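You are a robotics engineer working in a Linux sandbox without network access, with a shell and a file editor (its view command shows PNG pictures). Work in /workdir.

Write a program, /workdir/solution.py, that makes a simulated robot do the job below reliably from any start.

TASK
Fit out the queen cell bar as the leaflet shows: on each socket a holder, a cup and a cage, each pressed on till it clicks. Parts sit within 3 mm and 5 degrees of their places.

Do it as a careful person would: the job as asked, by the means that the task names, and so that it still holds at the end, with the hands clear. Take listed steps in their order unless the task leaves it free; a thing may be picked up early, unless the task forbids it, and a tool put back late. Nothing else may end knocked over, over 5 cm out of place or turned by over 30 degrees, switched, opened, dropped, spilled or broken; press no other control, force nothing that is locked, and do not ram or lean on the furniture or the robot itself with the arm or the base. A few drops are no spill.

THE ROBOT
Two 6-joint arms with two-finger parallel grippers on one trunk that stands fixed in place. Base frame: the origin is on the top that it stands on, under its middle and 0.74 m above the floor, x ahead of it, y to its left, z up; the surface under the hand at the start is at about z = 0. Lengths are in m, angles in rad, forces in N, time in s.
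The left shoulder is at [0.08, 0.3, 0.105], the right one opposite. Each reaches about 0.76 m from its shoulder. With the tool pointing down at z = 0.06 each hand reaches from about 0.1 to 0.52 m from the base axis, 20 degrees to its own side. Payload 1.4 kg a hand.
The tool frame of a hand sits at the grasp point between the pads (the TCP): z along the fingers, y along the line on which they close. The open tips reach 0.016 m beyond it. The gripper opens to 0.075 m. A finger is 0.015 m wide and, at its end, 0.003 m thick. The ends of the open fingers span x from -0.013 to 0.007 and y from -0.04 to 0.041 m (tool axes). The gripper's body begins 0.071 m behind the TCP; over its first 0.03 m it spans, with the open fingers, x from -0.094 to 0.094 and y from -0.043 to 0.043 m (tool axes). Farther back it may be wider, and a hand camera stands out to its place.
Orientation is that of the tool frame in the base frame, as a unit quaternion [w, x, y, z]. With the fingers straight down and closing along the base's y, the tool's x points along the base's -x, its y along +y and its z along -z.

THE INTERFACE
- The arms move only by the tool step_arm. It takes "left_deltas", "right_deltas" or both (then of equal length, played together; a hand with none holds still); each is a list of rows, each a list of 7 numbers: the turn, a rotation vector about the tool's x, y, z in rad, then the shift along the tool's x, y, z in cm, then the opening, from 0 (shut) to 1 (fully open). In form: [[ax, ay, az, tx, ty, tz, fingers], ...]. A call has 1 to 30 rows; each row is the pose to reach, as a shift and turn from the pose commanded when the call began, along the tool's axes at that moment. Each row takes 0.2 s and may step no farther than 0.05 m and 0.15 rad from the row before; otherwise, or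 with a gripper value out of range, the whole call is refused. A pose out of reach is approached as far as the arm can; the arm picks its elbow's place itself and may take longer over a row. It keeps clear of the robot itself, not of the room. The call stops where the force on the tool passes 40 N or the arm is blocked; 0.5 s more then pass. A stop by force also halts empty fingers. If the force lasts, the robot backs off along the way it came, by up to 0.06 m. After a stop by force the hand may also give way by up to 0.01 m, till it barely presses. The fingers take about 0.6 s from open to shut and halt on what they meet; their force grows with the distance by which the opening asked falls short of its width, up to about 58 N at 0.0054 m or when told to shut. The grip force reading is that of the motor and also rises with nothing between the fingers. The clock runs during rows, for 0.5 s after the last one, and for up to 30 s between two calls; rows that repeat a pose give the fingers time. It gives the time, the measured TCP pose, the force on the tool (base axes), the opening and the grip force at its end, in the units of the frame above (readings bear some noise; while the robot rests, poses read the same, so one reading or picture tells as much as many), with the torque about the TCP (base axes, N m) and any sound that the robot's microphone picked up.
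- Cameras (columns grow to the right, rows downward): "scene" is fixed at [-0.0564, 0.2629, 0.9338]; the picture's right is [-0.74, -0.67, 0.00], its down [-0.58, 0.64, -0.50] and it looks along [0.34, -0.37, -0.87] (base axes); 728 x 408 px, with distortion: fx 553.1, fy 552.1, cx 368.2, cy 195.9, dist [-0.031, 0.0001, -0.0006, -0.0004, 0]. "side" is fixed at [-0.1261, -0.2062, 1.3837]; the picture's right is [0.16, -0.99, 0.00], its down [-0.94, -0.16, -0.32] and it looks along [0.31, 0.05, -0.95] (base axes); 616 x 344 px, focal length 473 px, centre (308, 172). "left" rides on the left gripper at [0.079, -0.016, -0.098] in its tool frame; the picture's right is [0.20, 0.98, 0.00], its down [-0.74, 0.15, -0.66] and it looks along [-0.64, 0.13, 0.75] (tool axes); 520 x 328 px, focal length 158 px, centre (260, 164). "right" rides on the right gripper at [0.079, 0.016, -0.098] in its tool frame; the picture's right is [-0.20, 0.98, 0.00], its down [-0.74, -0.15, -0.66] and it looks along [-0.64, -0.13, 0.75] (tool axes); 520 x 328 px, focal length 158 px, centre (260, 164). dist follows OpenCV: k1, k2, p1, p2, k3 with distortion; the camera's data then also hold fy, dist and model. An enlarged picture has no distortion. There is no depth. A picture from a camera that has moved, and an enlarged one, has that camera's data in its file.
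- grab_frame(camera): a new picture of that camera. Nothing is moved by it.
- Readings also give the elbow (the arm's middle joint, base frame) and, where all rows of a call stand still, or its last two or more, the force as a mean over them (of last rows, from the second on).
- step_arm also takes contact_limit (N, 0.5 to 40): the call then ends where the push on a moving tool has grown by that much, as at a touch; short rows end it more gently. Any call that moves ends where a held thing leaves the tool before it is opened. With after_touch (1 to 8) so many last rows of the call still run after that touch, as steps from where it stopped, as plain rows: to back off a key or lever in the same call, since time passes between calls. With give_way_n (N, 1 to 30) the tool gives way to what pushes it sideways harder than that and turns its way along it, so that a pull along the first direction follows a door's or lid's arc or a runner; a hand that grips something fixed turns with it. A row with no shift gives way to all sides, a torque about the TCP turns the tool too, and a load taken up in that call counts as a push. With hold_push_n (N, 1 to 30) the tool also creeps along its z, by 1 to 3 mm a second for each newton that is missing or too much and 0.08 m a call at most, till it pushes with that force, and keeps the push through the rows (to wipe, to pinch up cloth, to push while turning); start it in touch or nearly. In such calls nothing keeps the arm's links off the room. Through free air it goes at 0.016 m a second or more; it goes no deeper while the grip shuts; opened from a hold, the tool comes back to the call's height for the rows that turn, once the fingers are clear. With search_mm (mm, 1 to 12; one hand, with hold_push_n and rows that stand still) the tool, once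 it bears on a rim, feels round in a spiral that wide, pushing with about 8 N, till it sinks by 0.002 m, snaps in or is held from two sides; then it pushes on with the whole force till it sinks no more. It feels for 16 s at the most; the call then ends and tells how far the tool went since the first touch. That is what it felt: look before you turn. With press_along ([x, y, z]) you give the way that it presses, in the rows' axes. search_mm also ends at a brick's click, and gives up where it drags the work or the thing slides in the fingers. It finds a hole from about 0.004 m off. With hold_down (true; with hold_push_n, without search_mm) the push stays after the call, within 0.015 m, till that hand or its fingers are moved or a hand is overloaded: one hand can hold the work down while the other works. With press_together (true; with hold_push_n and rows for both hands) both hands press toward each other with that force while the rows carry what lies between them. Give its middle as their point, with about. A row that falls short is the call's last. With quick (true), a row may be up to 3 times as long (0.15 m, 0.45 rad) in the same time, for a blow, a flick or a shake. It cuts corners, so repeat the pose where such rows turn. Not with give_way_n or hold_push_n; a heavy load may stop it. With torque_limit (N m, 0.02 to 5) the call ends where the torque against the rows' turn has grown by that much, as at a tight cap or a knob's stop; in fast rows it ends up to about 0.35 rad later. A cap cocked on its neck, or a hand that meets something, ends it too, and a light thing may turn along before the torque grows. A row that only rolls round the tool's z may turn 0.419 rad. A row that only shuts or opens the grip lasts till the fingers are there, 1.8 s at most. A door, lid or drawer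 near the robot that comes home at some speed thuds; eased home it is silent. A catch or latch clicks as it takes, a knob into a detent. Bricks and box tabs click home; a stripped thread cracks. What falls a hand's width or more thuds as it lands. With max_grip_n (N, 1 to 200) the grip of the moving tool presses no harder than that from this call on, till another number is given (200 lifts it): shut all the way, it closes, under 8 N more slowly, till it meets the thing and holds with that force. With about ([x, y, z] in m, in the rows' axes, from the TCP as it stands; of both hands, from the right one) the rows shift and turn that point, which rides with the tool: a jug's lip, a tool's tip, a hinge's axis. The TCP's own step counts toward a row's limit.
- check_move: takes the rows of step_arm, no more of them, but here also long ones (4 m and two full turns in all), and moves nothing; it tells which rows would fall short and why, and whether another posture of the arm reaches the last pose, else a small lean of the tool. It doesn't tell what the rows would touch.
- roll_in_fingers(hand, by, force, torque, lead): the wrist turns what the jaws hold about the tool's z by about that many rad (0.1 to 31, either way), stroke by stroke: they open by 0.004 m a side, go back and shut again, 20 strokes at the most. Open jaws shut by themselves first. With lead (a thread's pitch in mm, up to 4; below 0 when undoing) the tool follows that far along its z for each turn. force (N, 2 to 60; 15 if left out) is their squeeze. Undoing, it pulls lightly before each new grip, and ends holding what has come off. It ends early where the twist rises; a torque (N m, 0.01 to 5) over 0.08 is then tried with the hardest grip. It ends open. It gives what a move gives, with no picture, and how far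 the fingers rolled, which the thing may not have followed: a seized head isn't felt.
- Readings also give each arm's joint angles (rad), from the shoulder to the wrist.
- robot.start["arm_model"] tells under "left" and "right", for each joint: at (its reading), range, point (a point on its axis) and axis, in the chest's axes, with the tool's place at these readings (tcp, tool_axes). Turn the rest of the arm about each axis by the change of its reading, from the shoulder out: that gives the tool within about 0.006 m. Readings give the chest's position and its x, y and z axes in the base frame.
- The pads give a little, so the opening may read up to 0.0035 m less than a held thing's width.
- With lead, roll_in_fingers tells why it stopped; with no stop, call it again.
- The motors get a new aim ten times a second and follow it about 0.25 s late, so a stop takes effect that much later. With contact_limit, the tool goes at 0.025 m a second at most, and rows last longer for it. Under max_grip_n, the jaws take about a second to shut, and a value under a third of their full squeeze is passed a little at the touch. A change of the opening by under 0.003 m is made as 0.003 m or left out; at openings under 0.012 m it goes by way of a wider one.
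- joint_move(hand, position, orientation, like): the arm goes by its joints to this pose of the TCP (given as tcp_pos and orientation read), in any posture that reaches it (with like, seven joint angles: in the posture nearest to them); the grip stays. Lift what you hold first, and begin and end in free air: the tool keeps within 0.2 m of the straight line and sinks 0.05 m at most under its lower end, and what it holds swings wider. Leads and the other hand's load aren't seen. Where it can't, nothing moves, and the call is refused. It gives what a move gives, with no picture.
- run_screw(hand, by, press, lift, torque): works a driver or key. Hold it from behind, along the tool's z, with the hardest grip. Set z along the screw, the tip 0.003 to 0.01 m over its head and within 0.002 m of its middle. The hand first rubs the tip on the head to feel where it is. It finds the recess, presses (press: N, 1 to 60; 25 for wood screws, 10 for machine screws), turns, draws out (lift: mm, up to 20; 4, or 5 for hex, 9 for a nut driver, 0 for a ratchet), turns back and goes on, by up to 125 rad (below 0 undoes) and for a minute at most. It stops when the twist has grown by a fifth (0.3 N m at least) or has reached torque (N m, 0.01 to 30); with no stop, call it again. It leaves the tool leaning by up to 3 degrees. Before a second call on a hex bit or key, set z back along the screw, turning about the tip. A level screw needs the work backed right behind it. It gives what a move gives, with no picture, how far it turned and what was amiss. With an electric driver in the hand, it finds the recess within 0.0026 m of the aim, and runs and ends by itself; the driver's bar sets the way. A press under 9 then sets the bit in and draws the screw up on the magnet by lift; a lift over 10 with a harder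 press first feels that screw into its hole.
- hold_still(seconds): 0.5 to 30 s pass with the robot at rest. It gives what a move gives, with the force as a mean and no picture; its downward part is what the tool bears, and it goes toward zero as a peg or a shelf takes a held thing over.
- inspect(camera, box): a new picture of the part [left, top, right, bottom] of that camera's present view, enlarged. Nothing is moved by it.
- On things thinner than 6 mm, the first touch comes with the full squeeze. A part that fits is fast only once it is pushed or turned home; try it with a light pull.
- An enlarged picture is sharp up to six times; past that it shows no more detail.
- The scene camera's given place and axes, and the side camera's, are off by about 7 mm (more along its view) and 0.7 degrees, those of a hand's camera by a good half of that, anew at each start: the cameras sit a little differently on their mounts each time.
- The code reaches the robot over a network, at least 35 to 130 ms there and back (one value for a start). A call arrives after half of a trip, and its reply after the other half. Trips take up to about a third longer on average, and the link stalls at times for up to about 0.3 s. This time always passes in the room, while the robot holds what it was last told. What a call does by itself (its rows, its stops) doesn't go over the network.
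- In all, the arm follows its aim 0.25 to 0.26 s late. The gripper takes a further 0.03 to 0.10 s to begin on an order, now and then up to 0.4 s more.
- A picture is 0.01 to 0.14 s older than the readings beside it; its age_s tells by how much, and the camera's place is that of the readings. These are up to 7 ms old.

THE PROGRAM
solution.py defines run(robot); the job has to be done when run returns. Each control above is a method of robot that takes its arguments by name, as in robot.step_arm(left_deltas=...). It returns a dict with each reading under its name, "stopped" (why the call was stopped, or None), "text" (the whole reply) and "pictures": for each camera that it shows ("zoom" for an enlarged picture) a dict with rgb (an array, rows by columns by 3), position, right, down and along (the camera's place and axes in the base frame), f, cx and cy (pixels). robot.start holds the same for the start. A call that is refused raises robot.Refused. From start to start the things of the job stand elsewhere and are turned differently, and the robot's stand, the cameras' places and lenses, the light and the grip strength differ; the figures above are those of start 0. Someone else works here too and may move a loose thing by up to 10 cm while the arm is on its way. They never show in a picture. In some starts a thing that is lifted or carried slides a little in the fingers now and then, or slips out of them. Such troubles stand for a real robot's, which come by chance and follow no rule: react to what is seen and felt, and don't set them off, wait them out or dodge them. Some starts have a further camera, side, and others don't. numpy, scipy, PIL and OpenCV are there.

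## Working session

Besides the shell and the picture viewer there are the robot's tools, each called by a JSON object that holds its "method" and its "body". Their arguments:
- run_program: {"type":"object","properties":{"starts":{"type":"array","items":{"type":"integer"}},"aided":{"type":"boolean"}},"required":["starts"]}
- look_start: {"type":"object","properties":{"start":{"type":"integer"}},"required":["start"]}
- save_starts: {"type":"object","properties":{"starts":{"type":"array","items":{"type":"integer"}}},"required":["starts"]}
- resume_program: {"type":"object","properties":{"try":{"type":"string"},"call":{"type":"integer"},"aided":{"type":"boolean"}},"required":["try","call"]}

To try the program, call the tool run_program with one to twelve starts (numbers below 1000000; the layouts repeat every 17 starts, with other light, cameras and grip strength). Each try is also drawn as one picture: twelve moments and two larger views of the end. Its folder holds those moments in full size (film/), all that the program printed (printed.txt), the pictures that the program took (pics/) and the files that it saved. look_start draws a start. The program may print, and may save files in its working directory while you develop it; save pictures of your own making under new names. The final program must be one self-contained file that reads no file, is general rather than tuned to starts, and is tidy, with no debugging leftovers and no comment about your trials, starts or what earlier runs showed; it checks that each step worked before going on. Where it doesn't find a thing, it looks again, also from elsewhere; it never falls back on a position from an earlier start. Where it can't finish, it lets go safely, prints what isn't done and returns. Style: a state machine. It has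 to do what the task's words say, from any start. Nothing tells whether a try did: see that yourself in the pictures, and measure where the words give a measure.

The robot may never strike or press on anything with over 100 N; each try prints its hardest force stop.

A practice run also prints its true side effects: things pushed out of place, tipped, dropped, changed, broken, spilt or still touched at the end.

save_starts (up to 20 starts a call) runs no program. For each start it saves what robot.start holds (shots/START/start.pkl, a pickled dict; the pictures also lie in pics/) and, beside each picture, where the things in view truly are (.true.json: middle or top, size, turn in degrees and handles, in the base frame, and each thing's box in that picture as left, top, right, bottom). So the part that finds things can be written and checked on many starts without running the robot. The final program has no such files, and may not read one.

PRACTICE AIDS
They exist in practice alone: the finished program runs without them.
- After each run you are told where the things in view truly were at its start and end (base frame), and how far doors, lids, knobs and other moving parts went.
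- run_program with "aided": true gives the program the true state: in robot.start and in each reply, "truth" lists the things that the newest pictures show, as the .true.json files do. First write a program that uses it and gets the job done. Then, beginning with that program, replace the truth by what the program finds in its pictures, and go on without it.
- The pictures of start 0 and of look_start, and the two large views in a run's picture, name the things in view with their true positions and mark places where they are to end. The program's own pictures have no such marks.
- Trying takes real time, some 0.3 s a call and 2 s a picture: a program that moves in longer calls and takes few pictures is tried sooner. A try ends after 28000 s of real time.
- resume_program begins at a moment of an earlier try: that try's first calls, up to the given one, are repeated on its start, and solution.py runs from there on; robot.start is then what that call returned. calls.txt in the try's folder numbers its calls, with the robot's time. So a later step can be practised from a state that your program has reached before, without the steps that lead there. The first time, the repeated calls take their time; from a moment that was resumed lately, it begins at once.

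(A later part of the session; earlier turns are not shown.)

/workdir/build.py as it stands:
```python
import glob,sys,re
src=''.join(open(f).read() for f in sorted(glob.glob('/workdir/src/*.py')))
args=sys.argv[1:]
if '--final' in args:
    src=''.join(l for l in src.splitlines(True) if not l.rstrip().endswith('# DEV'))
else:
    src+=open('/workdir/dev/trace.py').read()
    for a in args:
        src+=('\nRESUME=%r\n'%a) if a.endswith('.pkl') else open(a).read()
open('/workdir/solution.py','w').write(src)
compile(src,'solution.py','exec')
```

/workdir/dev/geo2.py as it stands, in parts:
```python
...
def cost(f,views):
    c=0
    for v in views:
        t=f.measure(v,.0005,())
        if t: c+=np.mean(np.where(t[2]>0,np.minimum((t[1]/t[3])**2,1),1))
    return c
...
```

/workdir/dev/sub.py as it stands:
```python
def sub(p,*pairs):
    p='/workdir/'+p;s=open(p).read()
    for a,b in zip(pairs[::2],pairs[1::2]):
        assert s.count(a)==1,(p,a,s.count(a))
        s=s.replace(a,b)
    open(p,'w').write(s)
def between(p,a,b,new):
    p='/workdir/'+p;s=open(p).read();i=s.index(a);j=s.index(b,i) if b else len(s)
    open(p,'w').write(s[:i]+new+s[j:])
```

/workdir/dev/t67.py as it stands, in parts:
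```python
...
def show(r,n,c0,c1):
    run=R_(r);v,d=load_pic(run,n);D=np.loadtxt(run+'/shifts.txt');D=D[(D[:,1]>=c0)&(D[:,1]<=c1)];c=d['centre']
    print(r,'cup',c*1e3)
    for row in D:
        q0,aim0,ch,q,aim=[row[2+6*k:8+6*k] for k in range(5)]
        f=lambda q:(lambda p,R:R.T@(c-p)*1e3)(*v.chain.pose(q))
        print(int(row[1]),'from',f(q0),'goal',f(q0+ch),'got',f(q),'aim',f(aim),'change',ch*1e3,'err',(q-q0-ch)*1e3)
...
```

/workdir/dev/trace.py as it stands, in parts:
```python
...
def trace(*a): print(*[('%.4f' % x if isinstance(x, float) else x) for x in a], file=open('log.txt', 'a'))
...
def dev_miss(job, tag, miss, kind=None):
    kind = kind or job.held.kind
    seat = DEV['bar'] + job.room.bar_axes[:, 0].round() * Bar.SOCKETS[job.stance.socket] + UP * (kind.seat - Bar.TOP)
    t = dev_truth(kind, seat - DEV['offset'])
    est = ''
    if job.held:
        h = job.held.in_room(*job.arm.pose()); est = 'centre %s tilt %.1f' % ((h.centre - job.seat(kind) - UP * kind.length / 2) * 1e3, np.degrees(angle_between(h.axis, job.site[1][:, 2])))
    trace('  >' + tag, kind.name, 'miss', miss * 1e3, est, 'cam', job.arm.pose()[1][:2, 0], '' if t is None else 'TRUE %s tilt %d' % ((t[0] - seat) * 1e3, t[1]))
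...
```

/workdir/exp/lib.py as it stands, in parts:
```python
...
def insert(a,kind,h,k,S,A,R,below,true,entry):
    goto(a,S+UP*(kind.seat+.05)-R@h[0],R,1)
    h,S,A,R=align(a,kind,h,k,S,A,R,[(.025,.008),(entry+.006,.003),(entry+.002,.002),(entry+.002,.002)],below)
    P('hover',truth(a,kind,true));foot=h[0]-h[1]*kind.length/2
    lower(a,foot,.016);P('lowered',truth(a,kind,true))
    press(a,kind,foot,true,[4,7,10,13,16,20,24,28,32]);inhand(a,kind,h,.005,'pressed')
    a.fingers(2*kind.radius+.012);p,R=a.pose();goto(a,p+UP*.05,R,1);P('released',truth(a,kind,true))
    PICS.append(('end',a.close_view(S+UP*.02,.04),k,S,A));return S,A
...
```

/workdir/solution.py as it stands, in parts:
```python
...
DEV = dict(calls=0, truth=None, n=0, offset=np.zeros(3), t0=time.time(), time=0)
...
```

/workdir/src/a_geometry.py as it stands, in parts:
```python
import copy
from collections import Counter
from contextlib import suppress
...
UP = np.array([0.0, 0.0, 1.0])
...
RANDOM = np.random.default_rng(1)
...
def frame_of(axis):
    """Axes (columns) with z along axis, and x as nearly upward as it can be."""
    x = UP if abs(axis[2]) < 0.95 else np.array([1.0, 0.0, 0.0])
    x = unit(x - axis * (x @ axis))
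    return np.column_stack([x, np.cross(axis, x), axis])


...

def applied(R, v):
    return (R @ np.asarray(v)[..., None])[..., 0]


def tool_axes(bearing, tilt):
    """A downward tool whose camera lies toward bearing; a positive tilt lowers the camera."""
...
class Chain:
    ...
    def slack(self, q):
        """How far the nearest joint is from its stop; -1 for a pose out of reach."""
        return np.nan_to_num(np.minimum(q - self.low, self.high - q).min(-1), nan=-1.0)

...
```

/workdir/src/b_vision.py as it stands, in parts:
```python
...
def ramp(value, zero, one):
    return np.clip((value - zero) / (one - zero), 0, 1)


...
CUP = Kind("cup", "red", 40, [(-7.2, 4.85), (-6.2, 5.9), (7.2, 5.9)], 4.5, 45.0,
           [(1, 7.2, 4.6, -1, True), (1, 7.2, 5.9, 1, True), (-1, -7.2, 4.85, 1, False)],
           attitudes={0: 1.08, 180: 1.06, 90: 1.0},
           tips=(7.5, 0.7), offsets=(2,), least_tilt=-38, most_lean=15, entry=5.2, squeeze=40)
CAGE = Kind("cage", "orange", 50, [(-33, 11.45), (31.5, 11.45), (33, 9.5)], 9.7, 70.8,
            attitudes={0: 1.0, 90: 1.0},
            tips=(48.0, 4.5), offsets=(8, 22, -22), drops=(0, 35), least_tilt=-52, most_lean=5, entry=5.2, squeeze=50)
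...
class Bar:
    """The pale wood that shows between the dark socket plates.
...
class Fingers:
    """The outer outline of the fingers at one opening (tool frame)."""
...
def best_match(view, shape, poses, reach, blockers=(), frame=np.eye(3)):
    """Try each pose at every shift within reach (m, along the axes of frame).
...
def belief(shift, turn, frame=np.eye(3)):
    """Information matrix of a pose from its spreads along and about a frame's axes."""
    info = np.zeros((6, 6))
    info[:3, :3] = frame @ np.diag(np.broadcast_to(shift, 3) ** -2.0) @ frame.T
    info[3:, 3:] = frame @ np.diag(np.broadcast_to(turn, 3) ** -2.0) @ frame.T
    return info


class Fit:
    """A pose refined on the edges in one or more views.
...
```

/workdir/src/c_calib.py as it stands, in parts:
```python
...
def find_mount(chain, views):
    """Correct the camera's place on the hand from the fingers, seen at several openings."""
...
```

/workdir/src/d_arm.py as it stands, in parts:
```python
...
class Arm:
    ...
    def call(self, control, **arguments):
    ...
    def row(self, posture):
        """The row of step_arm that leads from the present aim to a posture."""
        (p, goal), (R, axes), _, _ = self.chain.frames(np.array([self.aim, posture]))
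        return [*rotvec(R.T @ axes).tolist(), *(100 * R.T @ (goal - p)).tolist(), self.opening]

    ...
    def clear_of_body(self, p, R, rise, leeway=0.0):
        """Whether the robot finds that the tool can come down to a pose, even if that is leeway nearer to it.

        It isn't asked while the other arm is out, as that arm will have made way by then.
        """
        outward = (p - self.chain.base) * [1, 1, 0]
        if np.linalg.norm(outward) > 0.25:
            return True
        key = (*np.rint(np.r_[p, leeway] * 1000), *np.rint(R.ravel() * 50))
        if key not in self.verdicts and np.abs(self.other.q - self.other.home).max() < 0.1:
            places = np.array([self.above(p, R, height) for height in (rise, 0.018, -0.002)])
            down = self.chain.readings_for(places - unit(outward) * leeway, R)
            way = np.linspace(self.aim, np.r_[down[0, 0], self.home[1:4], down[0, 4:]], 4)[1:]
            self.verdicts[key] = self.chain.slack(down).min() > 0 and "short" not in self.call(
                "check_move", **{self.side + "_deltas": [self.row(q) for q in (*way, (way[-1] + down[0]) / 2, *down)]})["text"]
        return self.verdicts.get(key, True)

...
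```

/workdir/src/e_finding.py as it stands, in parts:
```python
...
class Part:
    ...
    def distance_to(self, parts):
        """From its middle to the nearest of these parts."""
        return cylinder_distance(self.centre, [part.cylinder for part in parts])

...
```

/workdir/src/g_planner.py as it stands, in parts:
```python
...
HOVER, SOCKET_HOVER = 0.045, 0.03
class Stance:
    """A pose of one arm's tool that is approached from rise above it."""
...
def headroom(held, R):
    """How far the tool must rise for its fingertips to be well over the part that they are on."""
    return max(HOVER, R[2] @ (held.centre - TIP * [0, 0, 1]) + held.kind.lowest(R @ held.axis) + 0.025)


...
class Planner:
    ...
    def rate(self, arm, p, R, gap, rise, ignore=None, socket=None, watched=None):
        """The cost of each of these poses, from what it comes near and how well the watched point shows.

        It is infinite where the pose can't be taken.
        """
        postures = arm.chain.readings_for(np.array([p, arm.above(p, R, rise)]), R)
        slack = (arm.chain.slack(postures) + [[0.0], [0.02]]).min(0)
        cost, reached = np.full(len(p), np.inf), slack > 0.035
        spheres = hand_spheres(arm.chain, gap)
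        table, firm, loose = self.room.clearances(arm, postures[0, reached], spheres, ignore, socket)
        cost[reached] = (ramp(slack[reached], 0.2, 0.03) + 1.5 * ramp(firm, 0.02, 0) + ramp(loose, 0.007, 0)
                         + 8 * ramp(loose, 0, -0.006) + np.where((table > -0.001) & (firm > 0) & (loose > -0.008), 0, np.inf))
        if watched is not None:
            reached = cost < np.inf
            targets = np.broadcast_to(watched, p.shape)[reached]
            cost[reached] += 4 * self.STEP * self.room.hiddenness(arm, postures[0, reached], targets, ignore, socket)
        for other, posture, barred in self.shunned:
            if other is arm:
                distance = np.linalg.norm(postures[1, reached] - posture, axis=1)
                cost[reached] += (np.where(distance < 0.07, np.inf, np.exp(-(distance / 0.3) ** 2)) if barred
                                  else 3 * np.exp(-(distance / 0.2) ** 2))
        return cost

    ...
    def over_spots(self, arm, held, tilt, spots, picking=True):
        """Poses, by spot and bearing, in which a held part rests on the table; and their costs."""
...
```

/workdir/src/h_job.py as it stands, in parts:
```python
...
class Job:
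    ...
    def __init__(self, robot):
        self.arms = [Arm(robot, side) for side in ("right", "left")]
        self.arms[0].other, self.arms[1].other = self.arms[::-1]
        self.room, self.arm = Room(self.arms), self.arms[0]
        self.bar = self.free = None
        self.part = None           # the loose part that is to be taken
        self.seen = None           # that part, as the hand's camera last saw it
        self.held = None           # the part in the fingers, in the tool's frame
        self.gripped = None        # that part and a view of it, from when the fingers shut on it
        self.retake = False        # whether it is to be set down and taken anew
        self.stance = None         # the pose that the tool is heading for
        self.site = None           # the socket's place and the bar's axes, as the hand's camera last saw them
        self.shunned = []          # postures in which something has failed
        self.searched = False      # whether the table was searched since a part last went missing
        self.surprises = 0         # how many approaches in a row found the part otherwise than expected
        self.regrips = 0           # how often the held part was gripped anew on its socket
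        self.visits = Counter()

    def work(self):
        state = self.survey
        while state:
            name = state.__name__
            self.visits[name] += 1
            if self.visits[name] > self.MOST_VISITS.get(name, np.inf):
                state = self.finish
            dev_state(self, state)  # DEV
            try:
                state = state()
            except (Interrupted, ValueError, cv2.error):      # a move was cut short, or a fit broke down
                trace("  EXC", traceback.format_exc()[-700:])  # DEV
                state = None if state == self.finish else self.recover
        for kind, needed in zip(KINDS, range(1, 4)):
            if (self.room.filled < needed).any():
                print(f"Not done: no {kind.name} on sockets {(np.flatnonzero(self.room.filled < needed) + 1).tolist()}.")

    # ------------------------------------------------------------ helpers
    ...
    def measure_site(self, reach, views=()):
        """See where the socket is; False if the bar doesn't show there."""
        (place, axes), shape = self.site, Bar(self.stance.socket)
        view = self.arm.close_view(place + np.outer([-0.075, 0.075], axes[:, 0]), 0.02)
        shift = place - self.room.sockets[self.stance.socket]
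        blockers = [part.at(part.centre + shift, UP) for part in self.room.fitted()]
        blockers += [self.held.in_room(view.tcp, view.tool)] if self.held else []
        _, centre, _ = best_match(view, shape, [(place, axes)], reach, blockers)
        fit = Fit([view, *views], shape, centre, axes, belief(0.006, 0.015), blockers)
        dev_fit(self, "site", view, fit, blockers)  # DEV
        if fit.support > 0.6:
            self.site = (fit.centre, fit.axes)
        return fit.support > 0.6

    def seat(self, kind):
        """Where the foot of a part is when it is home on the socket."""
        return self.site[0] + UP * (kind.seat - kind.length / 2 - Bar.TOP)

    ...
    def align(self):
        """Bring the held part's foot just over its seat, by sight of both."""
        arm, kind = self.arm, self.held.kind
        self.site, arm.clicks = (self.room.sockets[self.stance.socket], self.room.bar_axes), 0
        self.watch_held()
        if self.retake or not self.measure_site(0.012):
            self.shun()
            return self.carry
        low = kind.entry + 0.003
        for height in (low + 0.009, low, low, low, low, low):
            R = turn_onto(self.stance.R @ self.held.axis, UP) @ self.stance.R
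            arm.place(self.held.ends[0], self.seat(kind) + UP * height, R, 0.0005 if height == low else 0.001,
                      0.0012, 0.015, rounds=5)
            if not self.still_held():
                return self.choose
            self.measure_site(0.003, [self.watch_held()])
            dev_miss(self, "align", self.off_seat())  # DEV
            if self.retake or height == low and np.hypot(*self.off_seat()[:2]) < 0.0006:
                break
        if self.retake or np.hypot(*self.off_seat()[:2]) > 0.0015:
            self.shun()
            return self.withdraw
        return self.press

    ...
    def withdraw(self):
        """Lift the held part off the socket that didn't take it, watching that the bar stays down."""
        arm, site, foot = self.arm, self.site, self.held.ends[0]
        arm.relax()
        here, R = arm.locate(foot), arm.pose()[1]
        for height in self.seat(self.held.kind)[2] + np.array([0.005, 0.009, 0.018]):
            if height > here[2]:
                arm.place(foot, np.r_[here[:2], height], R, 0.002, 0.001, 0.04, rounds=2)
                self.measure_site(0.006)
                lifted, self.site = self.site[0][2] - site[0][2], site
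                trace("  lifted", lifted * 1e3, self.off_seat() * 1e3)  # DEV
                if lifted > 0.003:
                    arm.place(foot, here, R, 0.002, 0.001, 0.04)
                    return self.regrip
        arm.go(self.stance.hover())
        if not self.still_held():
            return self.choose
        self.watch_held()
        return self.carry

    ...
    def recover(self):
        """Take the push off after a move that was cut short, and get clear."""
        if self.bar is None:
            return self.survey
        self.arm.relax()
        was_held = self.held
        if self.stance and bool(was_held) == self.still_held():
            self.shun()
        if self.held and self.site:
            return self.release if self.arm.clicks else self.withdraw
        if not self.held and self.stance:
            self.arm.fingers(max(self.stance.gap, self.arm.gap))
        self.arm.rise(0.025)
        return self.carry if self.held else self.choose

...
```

```bash
cd /workdir; python3 - <<'E'
import sys; sys.path.insert(0,'dev')
from sub import sub
sub('src/h_job.py',
"# the socket's place and the bar's axes, as the hand's camera last saw them","# the socket's place, as the hand's camera last saw it",
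"        (place, axes), shape = self.site, Bar(self.stance.socket)\n","        place, axes, shape = self.site, self.room.bar_axes, Bar(self.stance.socket)\n",
"            self.site = (fit.centre, fit.axes)\n","            self.site = fit.centre\n",
"        return self.site[0] + UP","        return self.site + UP",
"        self.site, arm.clicks = (self.room.sockets[self.stance.socket], self.room.bar_axes), 0\n","        self.site, arm.clicks = self.room.sockets[self.stance.socket], 0\n",
"self.site[0][2] - site[0][2], site","self.site[2] - site[2], site",
"        if self.held and self.site:\n","        if self.held and self.site is not None:\n")
sub('dev/trace.py',"job.site[1][:, 2]","UP")
E
grep -n "\.site" src/*.py dev/trace.py | cut -c1-170; cat src/c_calib.py src/e_finding.py
```

```text
src/h_job.py:33:        self.site = None           # the socket's place, as the hand's camera last saw it
src/h_job.py:140:        place, axes, shape = self.site, self.room.bar_axes, Bar(self.stance.socket)
src/h_job.py:149:            self.site = fit.centre
src/h_job.py:154:        return self.site + UP * (kind.seat - kind.length / 2 - Bar.TOP)
src/h_job.py:233:        stage, self.site = self.room.filled.min(), None
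src/h_job.py:324:        self.site = None
src/h_job.py:362:        self.site, arm.clicks = self.room.sockets[self.stance.socket], 0
src/h_job.py:412:        arm, site, foot = self.arm, self.site, self.held.ends[0]
src/h_job.py:419:                lifted, self.site = self.site[2] - site[2], site
src/h_job.py:474:        if self.held and self.site is not None:
dev/trace.py:97:    site = job.site; m = job.off_seat()
dev/trace.py:100:    job.site = site


# ---------------------------------------------------------------- calibration

def white_of(pictures):
    """Channel gains that make the grey gripper body, low in these whole pictures, neutral."""
    patches = []
    for pixels in pictures:
        h, w = pixels.shape[:2]
        patches.append(pixels[int(0.8 * h):int(0.95 * h), int(0.42 * w):int(0.58 * w)].reshape(-1, 3))
    patch = np.concatenate(patches).astype(float)
    grey = patch[patch.mean(1) < np.percentile(patch.mean(1), 85)].mean(0)
    return (grey / grey.mean()).astype(np.float32)


def find_mount(chain, views):
    """Correct the camera's place on the hand from the fingers, seen at several openings."""
    for reach in (0.014, 0.002, 0.0):
        for view in views:
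            view.update()
        shifts, infos = [], []
        for view in views:
            shape, start = Fingers(view.gap), view.tcp
            if reach:
                start = best_match(view, shape, [(start, view.tool)], reach)[1]
            fit = Fit([view], shape, start, view.tool, belief(0.005, 1e-5))
            shifts.append(view.tool.T @ (fit.centre - view.tcp))
            infos.append(view.tool.T @ fit.info[:3, :3] @ view.tool * (fit.support ** 4 + 1e-6))
        chain.mount_shift -= np.linalg.solve(sum(infos), sum(i @ s for i, s in zip(infos, shifts)))
    for view in views:
        view.update()
    return min(Fit([v], Fingers(v.gap), v.tcp, v.tool, belief(0.0002, 1e-5)).support for v in views)


class Plan:
    """A map of the table top seen from above."""

    CELL, CORNER, SHAPE = 0.002, np.array([-0.06, -0.8]), (400, 800)

    @classmethod
    def points(cls, z):
        grid = np.moveaxis(np.indices(cls.SHAPE), 0, -1) * cls.CELL + cls.CORNER
        return np.concatenate([grid, np.full(cls.SHAPE + (1,), z)], -1)

    @classmethod
    def cell(cls, points):
        index = np.rint((points[..., :2] - cls.CORNER) / cls.CELL).astype(int)
        return np.clip(index[..., 0], 0, cls.SHAPE[0] - 1), np.clip(index[..., 1], 0, cls.SHAPE[1] - 1)

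    @classmethod
    def place(cls, cell, z):
        return np.r_[np.array(cell) * cls.CELL + cls.CORNER, z]

    @classmethod
    def draw(cls, image, centre, half, radius, value):
        """Fill the cells within radius of the line from centre - half to centre + half."""
        ends = [tuple(int(i) for i in np.rint((end[:2] - cls.CORNER) / cls.CELL)[::-1])
                for end in (centre - half, centre + half)]
        cv2.line(image, *ends, value, int(2 * radius / cls.CELL + 0.5))

    @classmethod
    def disc(cls, radius):
        n = int(radius / cls.CELL + 0.5)
        return cv2.getStructuringElement(cv2.MORPH_ELLIPSE, (2 * n + 1, 2 * n + 1))


def open_pixels(view):
    """1 where the gripper leaves the picture free."""
    if "open" not in view.layers:
        uv = np.moveaxis(np.mgrid[0:view.size[1]:10, 0:view.size[0]:10][::-1], 0, -1)
        covered = view.hidden_by_hand(view.place + view.rays(uv).reshape(-1, 3), 0.003).reshape(uv.shape[:2])
        covered |= (uv[..., 1] - view.centre[1]) / view.f > 0.62
        free = cv2.erode(1 - covered.astype(np.float32), np.ones((2, 2)))
        view.layers["open"] = cv2.resize(free, tuple(view.size))
    return view.layers["open"]


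def from_above(view, names, z):
    """Layers of a view laid on the plane at height z, and how well the view shows each cell."""
    points = Plan.points(z)
    uv, depth = view.project(points)
    uv = np.clip(uv, -10, 5000)
    sight = points - view.place
    steepness = -sight[..., 2] / np.linalg.norm(sight, axis=-1)
    quality = view.sample(open_pixels(view), uv) * (depth > 0.02) * ramp(steepness, 0.35, 0.9) ** 2
    return [view.sample(view.layer(name), uv) for name in names], quality.astype(np.float32)


def landmarks_in(view):
    """Parts and the bar's pale patches as single blobs: (name, pixel)."""
    found, free = [], open_pixels(view)
    ground = cv2.blur(np.maximum(view.layer("table"), view.layer("wood")), (3, 3))
    for name, sizes in (("holder", (0.018, 0.040)), ("cup", (0.009, 0.019)), ("cage", (0.033, 0.052))):
        mask = cv2.morphologyEx((view.layer(name) > 0.4).astype(np.uint8), cv2.MORPH_CLOSE, np.ones((5, 5)))
        mask = cv2.morphologyEx(mask, cv2.MORPH_OPEN, np.ones((3, 3)))
        for contour in cv2.findContours(mask, cv2.RETR_EXTERNAL, cv2.CHAIN_APPROX_NONE)[0]:
            hull = cv2.convexHull(contour)
            moments = cv2.moments(hull)
            if moments["m00"] < 20:
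                continue
            uv = np.array([moments["m10"], moments["m01"]]) / moments["m00"]
            ray = view.rays(uv)
            depth = view.project(view.on_plane(uv, 0.01))[1]
            size = 2 * np.sqrt(moments["m00"] / np.pi / np.linalg.norm(ray)) * depth / view.f
            outline = uv + (contour[:, 0] - uv) * 1.5
            if (unit(ray)[2] > -0.5 or not sizes[0] < size < sizes[1] or not view.inside(contour[:, 0], 4).all()
                    or view.sample(free, contour[:, 0]).min() < 0.5 or view.sample(ground, outline).mean() < 0.45):
                continue
            on_table = view.sample(view.layer("table"), outline).mean()
            if on_table > (0.3 if name == "cage" else 0.5):
                found.append((name, uv))
            elif name == "holder" and on_table < 0.25 and cv2.contourArea(contour) > 0.8 * moments["m00"]:
                found.append(("patch", uv))
    view.layers.clear()
    return found


class Adjustment:
    """Joint estimate of both arms' errors and of the landmarks that their cameras saw."""

    def __init__(self, chains):
        self.chains = chains
        self.marks = []      # dicts: name, place, height and its spread
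        self.sightings = []  # (view, mark, offset from the mark, place in the camera's frame, spreads)

    def add_mark(self, name, place, spread):
        self.marks.append({"name": name, "place": np.array(place), "height": place[2], "spread": spread})
        return len(self.marks) - 1

    def add_sighting(self, view, mark, point, across, depth, offset=np.zeros(3)):
        self.sightings.append((view, mark, offset, (point - view.place) @ view.axes, across, depth))

    def solve(self, rounds=4):
        n = len(Chain.SPREAD)
        size = n * len(self.chains) + 3 * len(self.marks)
        first = n * len(self.chains)
        views = {id(s[0]): s[0] for s in self.sightings}
        for _ in range(rounds):
            H, g = np.zeros((size, size)), np.zeros(size)
            for k, chain in enumerate(self.chains):
                block = slice(k * n, (k + 1) * n)
                H[block, block] += np.diag(Chain.SPREAD ** -2)
                g[block] -= chain.errors * Chain.SPREAD ** -2
            for k, mark in enumerate(self.marks):
                i = first + 3 * k
                H[i:i + 3, i:i + 3] += np.diag([1.0, 1.0, mark["spread"] ** -2])
                g[i + 2] += (mark["height"] - mark["place"][2]) * mark["spread"] ** -2
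            loads = {key: view.chain.gravity_load(view.q) for key, view in views.items()}
            self.misses = []
            for view, k, offset, local, across, depth in self.sightings:
                seen = view.place + view.axes @ local
                distance = np.linalg.norm(local)
                whiten = (frame_of(unit(seen - view.place)) / (np.array([across, across, depth]) * distance)).T
                by_joint = view.chain.jacobian(view.q, seen)[:3]
                by_mount = -skew(seen - view.tcp - view.tool @ TIP) @ view.tool
                J = whiten @ np.hstack([by_joint, np.eye(3), by_mount, by_joint * loads[id(view)], -np.eye(3)])
                miss = whiten @ (self.marks[k]["place"] + offset - seen)
                weight = 1 / (1 + miss @ miss / 6)
                start = self.chains.index(view.chain) * n
                index = np.r_[start:start + n, first + 3 * k:first + 3 * k + 3]
                H[np.ix_(index, index)] += weight * J.T @ J
                g[index] += weight * J.T @ miss
                self.misses.append(miss)
            step = np.linalg.solve(H, g)
            for k, chain in enumerate(self.chains):
                chain.errors += step[k * n:(k + 1) * n]
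            for k, mark in enumerate(self.marks):
                mark["place"] += step[first + 3 * k:first + 3 * k + 3]
            for view in views.values():
                view.update()


def rough_calibration(chains, views):
    """Match blobs from view to view, and let each new view improve the arms' errors."""
    heights = {"holder": 0.008, "cup": 0.006, "cage": 0.012, "patch": Bar.TOP}
    blobs = [landmarks_in(view) for view in views]
    for gate, across in ((0.014, 0.012), (0.008, 0.006)):
        adjustment = Adjustment(chains)
        for view, found in zip(views, blobs):
            view.update()
            points = [(name, view.on_plane(uv, heights[name])) for name, uv in found]
            gaps = [[(mark["place"] - point, k) for k, mark in enumerate(adjustment.marks) if mark["name"] == name]
                    for name, point in points]
            shifts = [np.zeros(3)] + [d for row in gaps for d, _ in row if np.linalg.norm(d) < 3.5 * gate]

            def agreement(shift):
                near = [min(np.linalg.norm(d - shift) for d, _ in row) for row in gaps if row]
                return np.exp(-(np.array(near) / gate) ** 2).sum() - (np.linalg.norm(shift) / (4 * gate)) ** 2

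            shift = max(shifts, key=agreement)
            for (name, point), row in zip(points, gaps):
                distance, k = min([(np.linalg.norm(d - shift), k) for d, k in row], default=(1.0, None))
                if distance > 1.3 * gate:
                    k = adjustment.add_mark(name, (point + shift) * [1, 1, 0] + UP * heights[name],
                                            0.004 if name == "cage" else 0.001)
                adjustment.add_sighting(view, k, point, across, 1.0)
            adjustment.solve(3)
    for view in views:
        view.update()


# ---------------------------------------------------------------- finding the bar and the parts

class Part:
    """A part in the room or in a tool's frame.

    evidence tells how surely its axis points to its top, tries how often it went down on each
    socket without a click, moves how often it was set down on the table.
    """

    def __init__(self, kind, centre, axis, evidence=0.0):
        self.kind, self.centre, self.axis, self.evidence = kind, centre, axis, evidence
        self.tries, self.moves = np.zeros(len(Bar.SOCKETS)), 0

    @property
    def ends(self):
        """Its foot and its top."""
        return self.centre + np.outer([-0.5, 0.5], self.axis) * self.kind.length

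    @property
    def cylinder(self):
        return np.r_[self.centre, self.axis, self.kind.length / 2, self.kind.radius]

    def distance_to(self, parts):
        """From its middle to the nearest of these parts."""
        return cylinder_distance(self.centre, [part.cylinder for part in parts])

    def at(self, centre, axis):
        """The same part in another pose."""
        part = copy.copy(self)
        part.centre, part.axis = centre, axis
        return part

    def in_tool(self, p, R):
        return self.at(R.T @ (self.centre - p), R.T @ self.axis)

    def in_room(self, p, R):
        return self.at(p + R @ self.centre, R @ self.axis)

    # These are for a part that is given in the tool's frame.

    @property
    def by_faces(self):
        return abs(self.axis[1]) > 0.7

    @property
    def width(self):
        """Its size between the pads."""
        return self.kind.length if self.by_faces else 2 * self.kind.radius

    @property
    def opening(self):
        """The gap at which the fingers are well clear of it."""
        return min(self.width + 0.012, Arm.FULL_GAP)

    def between_pads(self):
        """The part once the fingers have centred and squared it."""
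        return self.at(self.centre * [1, 0, 1], unit(self.axis * ([0, 1, 0] if self.by_faces else [1, 0, 1])))


class Mosaic:
    """What a set of views shows of the table, laid on the plan."""

    def __init__(self, views):
        self.views, self.qualities = views, []
        self.free = np.zeros(Plan.SHAPE, np.float32)
        colours, pale, weights = 0.0, 0.0, np.full((2,) + Plan.SHAPE, 1e-3, np.float32)
        for view in views:
            layers, quality = from_above(view, [kind.name for kind in KINDS], 0.008)
            colours, weights[0] = colours + quality * np.array(layers), weights[0] + quality
            self.qualities.append((255 * quality).astype(np.uint8))
            layers, quality = from_above(view, ["holder"], Bar.TOP)
            pale, weights[1] = pale + quality * layers[0], weights[1] + quality
            layers, quality = from_above(view, ["table"], 0.0)
            self.free = np.maximum(self.free, layers[0] * (quality > 0.02))
            view.layers.clear()
        self.bulky = cv2.morphologyEx((self.free < 0.5).astype(np.uint8), cv2.MORPH_OPEN, Plan.disc(0.05)) > 0
        self.colours, self.pale = dict(zip(KINDS, colours / weights[0])), pale / weights[1]

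    def views_of(self, point, count):
        """The views that show a point best."""
        merits = [quality[Plan.cell(point)] / np.linalg.norm(view.place - point)
                  for view, quality in zip(self.views, self.qualities)]
        return [self.views[k].around(point) for k in np.argsort(merits)[::-1][:count] if merits[k] > 0]

    def bar(self):
        """The bar's fit, from its row of pale patches with table on either side; or None."""
        best = (0.0, None, None)
        for angle in np.radians(np.arange(-180, 0, 3)):
            along, across = stencil(angle, 0.19)
            gaps = np.abs(along % Bar.PITCH - Bar.PITCH / 2) < Bar.PITCH / 2 - Bar.PLATE
            patches = gaps & (along < Bar.HALF_LENGTH) & (across < Bar.HALF_WIDTH)
            dark = ~patches & (along < 0.19) & (across < 0.024)
            score = mean_under(self.pale, patches / patches.sum() - 1.5 * dark / dark.sum())
            cell = np.unravel_index(score.argmax(), Plan.SHAPE)
            if score[cell] > best[0]:
                best = (score[cell], Plan.place(cell, Bar.TOP), spun(angle, 2))
        if best[0] < 0.15:
            return None
        views = sorted(self.views, key=lambda view: np.linalg.norm(view.place - best[1]))[:5]
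        fit = Fit(views, Bar(), best[1], best[2], belief([0.006, 0.006, 0.003], [0.003, 0.003, 0.05]), reach=0.004)
        for view in views:
            view.layers.clear()
        return fit if fit.support > 0.3 else None

    def candidates(self, kind):
        """Places of the right colour and size for a kind of part, with the way that it may lie."""
        colour, found = self.colours[kind], []
        shapes = [(0.0, 0.0)] + [(a, kind.length / 2) for a in np.radians(np.arange(0, 180, 10)) if kind is CAGE]
        scores = []
        for angle, half in shapes:
            along, across = stencil(angle, half + kind.radius + 0.012)
            beyond = np.maximum(along - half, across - kind.radius) if half else np.hypot(along, across) - kind.radius
            inner, ring = beyond < -0.001, (beyond > 0.004) & (beyond < 0.011)
            scores.append(mean_under(colour, inner / inner.sum() - 1.5 * ring / ring.sum())
                          + 0.2 * mean_under(self.free, ring / ring.sum()))
        which, score = np.argmax(scores, 0), np.max(scores, 0) * ~self.bulky
        while score.max() > 0.3 and len(found) < 12:
            cell = np.unravel_index(score.argmax(), Plan.SHAPE)
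            angle, half = shapes[which[cell]]
            found.append((Plan.place(cell, 0.0), angle if half else None))
            Plan.draw(score, found[-1][0], heading(angle) * half, kind.radius + 0.004, 0)
        return found

    def parts(self, kinds, bar, blockers=()):
        """The parts of these kinds that are not on the bar, the largest first."""
        parts = []
        for kind in sorted(kinds, key=lambda kind: -kind.length):
            for place, angle in self.candidates(kind):
                views = self.views_of(place + UP * kind.radius, 3)
                on_bar = np.all(np.abs((place - bar.centre) @ bar.axes)[:2] < [Bar.HALF_LENGTH + 0.02, Bar.HALF_WIDTH])
                part = None if on_bar or not views else recognise(views, kind, place, 0.006, angle, blockers)
                if part and part.distance_to(parts) > 0.3 * kind.radius and part.distance_to(blockers) > 0.8 * kind.radius:
                    parts.append(part)
        return parts


def stencil(angle, radius):
    """Distances along and across a line through the middle of a square of plan cells."""
    n = int(radius / Plan.CELL + 0.5)
    x, y = np.mgrid[-n:n + 1, -n:n + 1] * Plan.CELL
    return np.abs(x * np.cos(angle) + y * np.sin(angle)), np.abs(y * np.cos(angle) - x * np.sin(angle))


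def mean_under(image, weights):
    return cv2.filter2D(image, -1, weights.astype(np.float32), borderType=cv2.BORDER_CONSTANT)


def recognise(views, kind, place, reach, angle=None, blockers=()):
    """The part that rests near place, standing or lying; None if there is none."""
    ground = place * [1, 1, 0] + UP * max(0.0, place[2] - kind.length / 2)
    full = np.arange(0, (2 if kind is HOLDER else 1) * np.pi, np.pi / 12)
    angles = full if angle is None else angle + np.array([0.0, -0.15, 0.15])
    best, fits = 0.0, []
    for tilt, favour in kind.attitudes:
        axes = np.sin(tilt) * heading(angles if abs(np.cos(tilt)) < 0.9 else np.zeros(1)) + np.cos(tilt) * UP
        poses, trials = [(ground + UP * kind.lowest(axis), frame_of(axis)) for axis in axes], []
        for view in views:
            trials.append(match_at_rest(view, kind, poses, reach, blockers))
            if trials[-1][0] > 1.3:
                poses = [(poses[0][0], trials[-1][1].axes)]
        merit = favour * sum(merit for merit, _ in trials)
        if merit > best:
            best, fits = merit, [fit for merit, fit in trials if merit > 1.05 and fit.support > 0.55]
    fits = [fit for fit in fits if colour_share(fit.views[0], kind, fit.centre, fit.axis)
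            > (0.15 + 0.15 * fit.axis[2] ** 2) * ramp(fit.support, 1.0, 0.8)]
    if not fits:
        return None
    axis = fits[0].axis
    evidence = 1.0 if kind is HOLDER else sum(top_evidence(fit) * np.sign(fit.axis @ axis) for fit in fits)
    return Part(kind, np.median([fit.centre for fit in fits], 0), axis if evidence >= 0 else -axis, abs(evidence))


def match_at_rest(view, kind, poses, reach, blockers):
    """(merit, fit) of the best of these resting poses; a lying cage may also slope."""
    height = poses[0][0][2]
    score, centre, axes = best_match(view, kind, poses, [reach, reach, 0.004], blockers)
    if kind is CAGE and abs(axes[2, 2]) < 0.5:
        poses = [(centre + UP * abs(slope) * 0.03, axes @ rot([turn, slope, 0]))
                 for turn in (0, -0.08, 0.08) for slope in (0, -0.1, 0.1, -0.22, 0.22)]
        score, centre, axes = best_match(view, kind, poses, 0.004, blockers)
    if score < 0.2:
        return 0.0, None
    slope = 0.06 if kind is CAGE else 0.03
    fit = Fit([view], kind, centre, axes, belief([0.01, 0.01, 0.003], [slope, slope, 0.2]), blockers,
              expected=np.r_[centre[:2], height])
    return score + fit.support, fit


def colour_share(view, kind, centre, axis):
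    """How much of a part's side, or of its upper rim, has the part's colour in a view."""
    spread = np.mgrid[-2:3, -2:3].reshape(2, -1).T / 2
    sideways = unit(np.cross(axis, centre - view.place))
    patches = [centre + spread @ [0.35 * kind.length * axis, 0.7 * kind.radius * sideways]]
    if is_standing(axis):
        patches.append(centre + UP * kind.length / 2 + heading(np.arange(12) * np.pi / 6) * (kind.bore + 0.0005))
    patches = [points[~view.hidden_by_hand(points)] for points in patches]
    return max(view.sample(view.layer(kind.name), view.project(points)[0]).mean() if len(points) else 0.0
               for points in patches)


def top_evidence(fit):
    """From -1 to 1, positive if the fit's axis points to the part's top: a cup's open end, a cage's closed one."""
    view, kind, axis = fit.views[0], fit.shape, fit.axis
    end = np.sign((view.place - fit.centre) @ axis)
    middle = fit.centre + axis * end * kind.length / 2
    radii = np.r_[np.array([0.25, 0.5, 0.72]) * kind.bore, (kind.bore + kind.radius) / 2 - 0.0001]
    face = (radii[:, None, None] * heading(np.arange(0, 2 * np.pi, np.pi / 12))).reshape(-1, 3)
    points = middle + face @ frame_of(axis).T
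    uv, depth = view.project(points)
    shown = view.inside(uv) & ~view.hidden_by_hand(points)
    rim = np.arange(len(face)) >= 72
    if (shown & ~rim).sum() < 36 or (shown & rim).sum() < 8:
        return 0.0
    size = kind.bore * view.f / depth.mean() * abs(unit(view.place - middle) @ axis)
    light = np.log(view.sample(cv2.GaussianBlur(view.layer("rgb")[..., 0], (0, 0), 0.1 + size / 24), uv) + 1)
    if is_standing(axis):
        hollow = (np.median(light[shown & rim]) - np.median(light[shown & ~rim])) / 0.16
    else:
        plane, inner = face[shown & ~rim] + UP, light[shown & ~rim]
        shading = plane @ np.linalg.lstsq(plane, inner, rcond=None)[0]
        hollow = np.ptp(np.percentile([inner, inner - shading], [8, 92], axis=1), axis=0).min() / (0.04 if kind is CUP else 0.085)
    DEV_H[:] = [size, hollow]  # DEV
    return float(end * ramp(size, 1.5, 12.0) * np.clip(np.log(max(hollow, 0.1)) * 1.5, -1, 1) * (1 if kind is CUP else -1))
DEV_H, DEV_S = [0, 0], [0, 0, 0]  # DEV


def swung_cage(view, held):
    """A held cage that may have swung about the pads, as far as its outline shows."""
    part = held.in_room(view.tcp, view.tool)
    frame = np.column_stack([np.cross(view.tool[:, 1], part.axis), view.tool[:, 1], part.axis])
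    lever = part.axis * (([0, 0, 0.009] - held.centre) @ held.axis)
    swings = [rot(frame[:, 1] * angle) for angle in np.linspace(-0.14, 0.14, 15)]
    poses = [(part.centre + lever - swing @ lever, swing @ frame) for swing in swings]
    score, centre, axes = best_match(view, CAGE, poses, [0.0, 0.0007, 0.0], frame=frame)
    at_pads = np.block([[np.eye(3), -skew(lever)], [np.zeros((3, 3)), np.eye(3)]])
    fit = Fit([view], CAGE, centre, axes, at_pads.T @ belief([0.0003, 0.0005, 0.0003], [0.01, 0.03, 0.1], frame) @ at_pads)
    DEV_S[:] = [score, fit.support, np.degrees(rotvec(fit.axes @ frame.T) @ frame[:, 1])]  # DEV
    return held.at(fit.centre, fit.axis).in_tool(view.tcp, view.tool) if score > 0.25 and fit.support > 0.6 else held


def slid_part(before, now, held):
    """A held part that may have slid along its axis from one view to another; None if it looks otherwise."""
    part, reach = held.in_room(before.tcp, before.tool), held.kind.length / 2 + 1.6 * held.kind.radius
    grid = np.mgrid[reach - 0.05:reach:0.0003, -held.kind.radius:held.kind.radius:0.0005].reshape(2, -1).T
    points, frame = part.centre + grid @ [part.axis, before.tool[:, 1]], frame_of(part.axis)
    shown = held.kind.in_outline((points - part.centre) @ frame / 1.06, (before.place - part.centre) @ frame / 1.06)
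    points = points[shown & before.inside(before.project(points)[0]) & ~before.hidden_by_hand(points, 0.0012)]
    pattern = before.sample(before.layer("strokes"), before.project(points)[0])
    slides = np.arange(-0.006, 0.0101, 0.0002)
    moved = now.tcp + ((points - before.tcp) @ before.tool + slides[:, None, None] * held.axis) @ now.tool.T
    likeness = (now.sample(now.layer("strokes"), now.project(moved)[0]) * pattern).sum((1, 2)) / (pattern ** 2).sum()
    best = np.argmax(likeness - 5 * np.abs(slides))
    DEV_H[:] = [likeness[best], likeness[np.abs(slides - slides[best]) > 0.0015].max(), slides[best] * 1e3]  # DEV
    return held.at(held.centre + slides[best] * held.axis, held.axis) if likeness[best] > 0.3 else None


def fine_calibration(chains, mosaic, bar, parts):
    """Improve the arms' errors, and the places of the bar and the parts, on their edges in every view."""
    adjustment = Adjustment(chains)
    for part in parts:
        rest = part.kind.lowest(part.axis)
        mark = adjustment.add_mark(part.kind.name, np.r_[part.centre[:2], rest], 0.004 if part.kind is CAGE else 0.001)
        for view in mosaic.views_of(part.centre, 8):
            score, centre, axes = best_match(view, part.kind, [(part.centre, frame_of(part.axis))], [0.014, 0.014, 0.004])
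            fit = Fit([view], part.kind, centre, axes, belief(0.006, 0.06))
            if score > 0.35 and fit.support > 0.8:
                adjustment.add_sighting(view, mark, fit.centre, 0.003, 0.03 if part.kind is CAGE else 1.0)
    sockets = bar.centre + np.outer(Bar.SOCKETS, bar.axes[:, 0])
    marks = [adjustment.add_mark("socket", np.r_[place[:2], Bar.TOP], 0.0005) for place in sockets]
    for view in mosaic.views:
        shown = view.inside(view.project(sockets)[0], 20) & ~view.hidden_by_hand(sockets)
        shown &= unit(sockets - view.place)[:, 2] < -0.55
        if shown.sum() > 1:
            score, centre, axes = best_match(view, Bar(), [(bar.centre, bar.axes)], [0.014, 0.014, 0.008])
            fit = Fit([view], Bar(), centre, axes, belief(0.006, 0.02), reach=0.003)
            for k in np.flatnonzero(shown & (score > 0.3) & (fit.support > 0.6)):
                adjustment.add_sighting(view, marks[k], fit.centre + fit.axes[:, 0] * Bar.SOCKETS[k], 0.003, 0.02)
        view.layers.clear()
    adjustment.solve(5)
    for view in mosaic.views:
        view.update()
    for part, mark in zip(parts, adjustment.marks):
        part.centre = mark["place"]
    return adjustment
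```

```bash
cd /workdir; grep -h "^mount" runs/0[23]*/log.txt | awk '{print $3}' | sort -n | sed -n '1,8p'; grep -h "^mount" runs/0[23]*/log.txt | wc -l; python3 build.py --final; wc solution.py; grep -n -i "dev\b\|dev_\|trace\|debug\|pickle\|open(" solution.py; awk 'length>125' solution.py | wc -l; awk 'length>120' solution.py | wc -l; cat > dev/lint.py <<'E'
import ast,collections,re
src=open('/workdir/solution.py').read();T=ast.parse(src)
words=collections.Counter(re.findall(r'[A-Za-z_]\w*',src))
for n in ast.walk(T):
    if isinstance(n,(ast.FunctionDef,ast.ClassDef)) and words[n.name]<2: print('unused def',n.name)
    if isinstance(n,ast.FunctionDef):
        st={x.id for x in ast.walk(n) if isinstance(x,ast.Name) and isinstance(x.ctx,ast.Store)}|{a.arg for a in n.args.args+n.args.kwonlyargs}
        ld={x.id for x in ast.walk(n) if isinstance(x,ast.Name) and isinstance(x.ctx,ast.Load)}
        if st-ld-{'_','self'}: print('unused local',n.name,st-ld-{'_','self'})
st={x.attr for x in ast.walk(T) if isinstance(x,ast.Attribute) and isinstance(x.ctx,ast.Store)}
ld={x.attr for x in ast.walk(T) if isinstance(x,ast.Attribute) and isinstance(x.ctx,ast.Load)}
print('attrs',st-ld)
print('once',[x.id for x in ast.walk(T) if isinstance(x,ast.Name) and isinstance(x.ctx,ast.Store) and words[x.id]<2])
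import builtins
names={x.id for x in ast.walk(T) if isinstance(x,ast.Name) and isinstance(x.ctx,ast.Store)}|{x.name for x in ast.walk(T) if isinstance(x,(ast.FunctionDef,ast.ClassDef,ast.ExceptHandler))}|{x.arg for x in ast.walk(T) if isinstance(x,ast.arg)}|{(a.asname or a.name) for x in ast.walk(T) if isinstance(x,(ast.Import,ast.ImportFrom)) for a in x.names}|set(dir(builtins))
print('undefined',{x.id for x in ast.walk(T) if isinstance(x,ast.Name)}-names)
E
python3 dev/lint.py; grep -n "misses\|\.count\|fine_calibration\|find_mount" solution.py dev/trace.py
```

```text
0.6786
0.6964
0.6964
0.7361
0.7361
0.7361
0.7500
0.7500
92
  2247  13850 114208 solution.py
6
15
unused def applied
unused local edges {'up'}
unused local edges {'eye', 'up'}
unused local survey {'support'}
attrs {'count'}
once []
undefined set()
solution.py:588:        self.support, self.count, self.info = 0.0, 0, info
solution.py:602:        self.count = len(miss)
solution.py:638:def find_mount(chain, views):
solution.py:771:            self.misses = []
solution.py:785:                self.misses.append(miss)
solution.py:1321:def fine_calibration(chains, mosaic, bar, parts):
solution.py:1958:            support = find_mount(arm.chain, fingers)
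solution.py:1966:        fine_calibration(chains, mosaic, bar, self.room.loose)
dev/trace.py:74:    if tag == 'site': return trace('  site', n, 'sup %.2f n %d' % (fit.support, fit.count), fit.centre * 1e3, np.degrees(rotvec(fit.axes @ job.room.bar_axes.T)))
dev/trace.py:76:    trace('  ' + tag, n, 'sup %.2f n %d' % (fit.support, fit.count), fit.centre * 1e3, 'tool', c * 1e3, 'gamma %.1f side %.1f' % (np.degrees(np.arctan2(a[0], -a[2])), np.degrees(a[1])), 'gap %.1f' % (view.gap * 1e3), dev_tr(fit.shape, fit.centre))
```

```bash
cd /workdir; grep -n ".\{121,\}" src/*.py | grep -v "# DEV$" | cut -c1-200
```

```text
src/d_arm.py:92:                "check_move", **{self.side + "_deltas": [self.row(q) for q in (*way, (way[-1] + down[0]) / 2, *down)]})["text"]
src/e_finding.py:134:                if part and part.distance_to(parts) > 0.3 * kind.radius and part.distance_to(blockers) > 0.8 * kind.radius:
src/e_finding.py:223:        hollow = np.ptp(np.percentile([inner, inner - shading], [8, 92], axis=1), axis=0).min() / (0.04 if kind is CUP else 0.085)
src/e_finding.py:225:    return float(end * ramp(size, 1.5, 12.0) * np.clip(np.log(max(hollow, 0.1)) * 1.5, -1, 1) * (1 if kind is CUP else -1))
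src/e_finding.py:238:    fit = Fit([view], CAGE, centre, axes, at_pads.T @ belief([0.0003, 0.0005, 0.0003], [0.01, 0.03, 0.1], frame) @ at_pads)
src/e_finding.py:266:            score, centre, axes = best_match(view, part.kind, [(part.centre, frame_of(part.axis))], [0.014, 0.014, 0.004])
src/f_room.py:161:                near = end + RANDOM.normal(0, spread, (250, 6)) * [0.7, 1, 1, 1, 0.7, 1] * RANDOM.uniform(0.4, 1.4, (250, 1))
src/g_planner.py:80:                         + 8 * ramp(loose, 0, -0.006) + np.where((table > -0.001) & (firm > 0) & (loose > -0.008), 0, np.inf))
src/g_planner.py:107:            stance = Stance(arm, seats[i].centre - R[k] @ held.centre, R[k], self.gap, SOCKET_HOVER, costs[i, k], self.sockets[i])
src/g_planner.py:128:        cost = self.rate(arm, p.reshape(-1, 3), np.tile(R, (len(spots), 1, 1)), held.opening, headroom(held, R[0]), watched=watched)
src/g_planner.py:143:                    costs.append(self.over_spots(arm, grips[0], 0.0, self.spots)[2].min(1) + self.STEP + costs[-1].min())
src/g_planner.py:212:            families += [(3.0, toward + turn + np.array([0, 0.35, -0.35]), leans, width, 1.85 * aside, 0.0) for turn in (0, np.pi)]
src/g_planner.py:231:                    cost += self.STEP * ramp(tilt, 0, -0.5) * (part.evidence < 0.3)     # only an end shows which is its top
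src/h_job.py:55:                print(f"Not done: no {kind.name} on sockets {(np.flatnonzero(self.room.filled < needed) + 1).tolist()}.")
src/h_job.py:220:                same = [new for new in found if new.kind is part.kind and np.linalg.norm(new.centre - part.centre) < 0.015]
```

```bash
cd /workdir; python3 - <<'E'
import sys; sys.path.insert(0,'dev')
from sub import sub
sub('src/a_geometry.py',
'import copy\n','''"""Fits out the queen cell bar: a holder, a cup and a cage on each of its five sockets.

The hand cameras survey the table, which also calibrates the arms. Then one part after another is
taken by sight, stood up if it lies, lined up over a socket and pressed down till it clicks.
The state machine is the class Job, at the end of this file.
"""

import copy
''',
'''def applied(R, v):
    return (R @ np.asarray(v)[..., None])[..., 0]


''','')
sub('src/b_vision.py',
'        self.support, self.count, self.info = 0.0, 0, info\n','        self.support, self.info = 0.0, info\n        self.count = 0  # DEV\n',
'        self.count = len(miss)\n','        self.count = len(miss)  # DEV\n')
sub('src/c_calib.py',
'''    """Correct the camera's place on the hand from the fingers, seen at several openings."""
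''','''    """Correct the camera's place on the hand from the fingers at several openings; False if they don't show."""
    chain.mount_shift = np.zeros(3)
''',
'''    return min(Fit([v], Fingers(v.gap), v.tcp, v.tool, belief(0.0002, 1e-5)).support for v in views)
''','''    return all(Fit([v], Fingers(v.gap), v.tcp, v.tool, belief(0.0002, 1e-5)).support > 0.35 for v in views)
''',
'            self.misses = []\n','',
'                self.misses.append(miss)\n','',
'def solve(self, rounds=4):','def solve(self, rounds):')
sub('src/d_arm.py',
'''            self.verdicts[key] = self.chain.slack(down).min() > 0 and "short" not in self.call(
                "check_move", **{self.side + "_deltas": [self.row(q) for q in (*way, (way[-1] + down[0]) / 2, *down)]})["text"]
''','''            postures = (*way, (way[-1] + down[0]) / 2, *down)
            self.verdicts[key] = self.chain.slack(down).min() > 0 and "short" not in self.call(
                "check_move", **{self.side + "_deltas": [self.row(q) for q in postures]})["text"]
''')
sub('src/e_finding.py',
'''                if part and part.distance_to(parts) > 0.3 * kind.radius and part.distance_to(blockers) > 0.8 * kind.radius:
''','''                if part and min(part.distance_to(parts) / 0.3, part.distance_to(blockers) / 0.8) > kind.radius:
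''',
'''        hollow = np.ptp(np.percentile([inner, inner - shading], [8, 92], axis=1), axis=0).min() / (0.04 if kind is CUP else 0.085)
''','''        unevenness = np.ptp(np.percentile([inner, inner - shading], [8, 92], axis=1), axis=0).min()
        hollow = unevenness / (0.04 if kind is CUP else 0.085)
''',
'''    return float(end * ramp(size, 1.5, 12.0) * np.clip(np.log(max(hollow, 0.1)) * 1.5, -1, 1) * (1 if kind is CUP else -1))
''','''    open_end = end * ramp(size, 1.5, 12.0) * np.clip(np.log(max(hollow, 0.1)) * 1.5, -1, 1)
    return float(open_end if kind is CUP else -open_end)
''',
'''    fit = Fit([view], CAGE, centre, axes, at_pads.T @ belief([0.0003, 0.0005, 0.0003], [0.01, 0.03, 0.1], frame) @ at_pads)
''','''    info = at_pads.T @ belief([0.0003, 0.0005, 0.0003], [0.01, 0.03, 0.1], frame) @ at_pads
    fit = Fit([view], CAGE, centre, axes, info)
''',
'''            score, centre, axes = best_match(view, part.kind, [(part.centre, frame_of(part.axis))], [0.014, 0.014, 0.004])
''','''            pose = (part.centre, frame_of(part.axis))
            score, centre, axes = best_match(view, part.kind, [pose], [0.014, 0.014, 0.004])
''',
'''        part.centre = mark["place"]
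    return adjustment
''','''        part.centre = mark["place"]
''')
sub('src/f_room.py',
'''                near = end + RANDOM.normal(0, spread, (250, 6)) * [0.7, 1, 1, 1, 0.7, 1] * RANDOM.uniform(0.4, 1.4, (250, 1))
''','''                scatter = RANDOM.normal(0, spread, (250, 6)) * RANDOM.uniform(0.4, 1.4, (250, 1))
                near = end + scatter * [0.7, 1, 1, 1, 0.7, 1]
''')
sub('src/g_planner.py',
'''        cost[reached] = (ramp(slack[reached], 0.2, 0.03) + 1.5 * ramp(firm, 0.02, 0) + ramp(loose, 0.007, 0)
                         + 8 * ramp(loose, 0, -0.006) + np.where((table > -0.001) & (firm > 0) & (loose > -0.008), 0, np.inf))
''','''        possible = (table > -0.001) & (firm > 0) & (loose > -0.008)
        cost[reached] = (ramp(slack[reached], 0.2, 0.03) + 1.5 * ramp(firm, 0.02, 0) + ramp(loose, 0.007, 0)
                         + 8 * ramp(loose, 0, -0.006) + np.where(possible, 0, np.inf))
''',
'''            stance = Stance(arm, seats[i].centre - R[k] @ held.centre, R[k], self.gap, SOCKET_HOVER, costs[i, k], self.sockets[i])
''','''            p = seats[i].centre - R[k] @ held.centre
            stance = Stance(arm, p, R[k], self.gap, SOCKET_HOVER, costs[i, k], self.sockets[i])
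''',
'''        cost = self.rate(arm, p.reshape(-1, 3), np.tile(R, (len(spots), 1, 1)), held.opening, headroom(held, R[0]), watched=watched)
''','''        cost = self.rate(arm, p.reshape(-1, 3), np.tile(R, (len(spots), 1, 1)), held.opening, headroom(held, R[0]),
                         watched=watched)
''',
'''                    costs.append(self.over_spots(arm, grips[0], 0.0, self.spots)[2].min(1) + self.STEP + costs[-1].min())
''','''                    upright = self.over_spots(arm, grips[0], 0.0, self.spots)[2].min(1)
                    costs.append(upright + self.STEP + costs[-1].min())
''',
'''            families += [(3.0, toward + turn + np.array([0, 0.35, -0.35]), leans, width, 1.85 * aside, 0.0) for turn in (0, np.pi)]
''','''            families += [(3.0, toward + turn + np.array([0, 0.35, -0.35]), leans, width, 1.85 * aside, 0.0)
                         for turn in (0, np.pi)]
''',
'''(part.evidence < 0.3)     # only an end shows which is its top''','''(part.evidence < 0.3)     # its top shows from an end''')
sub('src/h_job.py',
'''            if (self.room.filled < needed).any():
                print(f"Not done: no {kind.name} on sockets {(np.flatnonzero(self.room.filled < needed) + 1).tolist()}.")
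''','''            lacking = np.flatnonzero(self.room.filled < needed) + 1
            if len(lacking):
                print(f"Not done: no {kind.name} on sockets {lacking.tolist()}.")
''',
'''                same = [new for new in found if new.kind is part.kind and np.linalg.norm(new.centre - part.centre) < 0.015]
''','''                same = [new for new in found
                        if new.kind is part.kind and np.linalg.norm(new.centre - part.centre) < 0.015]
''',
'''            support = find_mount(arm.chain, fingers)
            trace("mount", arm.side, support, arm.chain.mount_shift * 1e3)  # DEV
''','''            if not find_mount(arm.chain, fingers):
                return self.survey
            trace("mount", arm.side, arm.chain.mount_shift * 1e3)  # DEV
''')
E
python3 build.py --final; python3 dev/lint.py; awk 'length>120' solution.py; grep -n "applied" dev/*.py exp/base.py | head -3
```

```text
unused local edges {'up'}
unused local edges {'up', 'eye'}
attrs set()
once []
undefined set()
```

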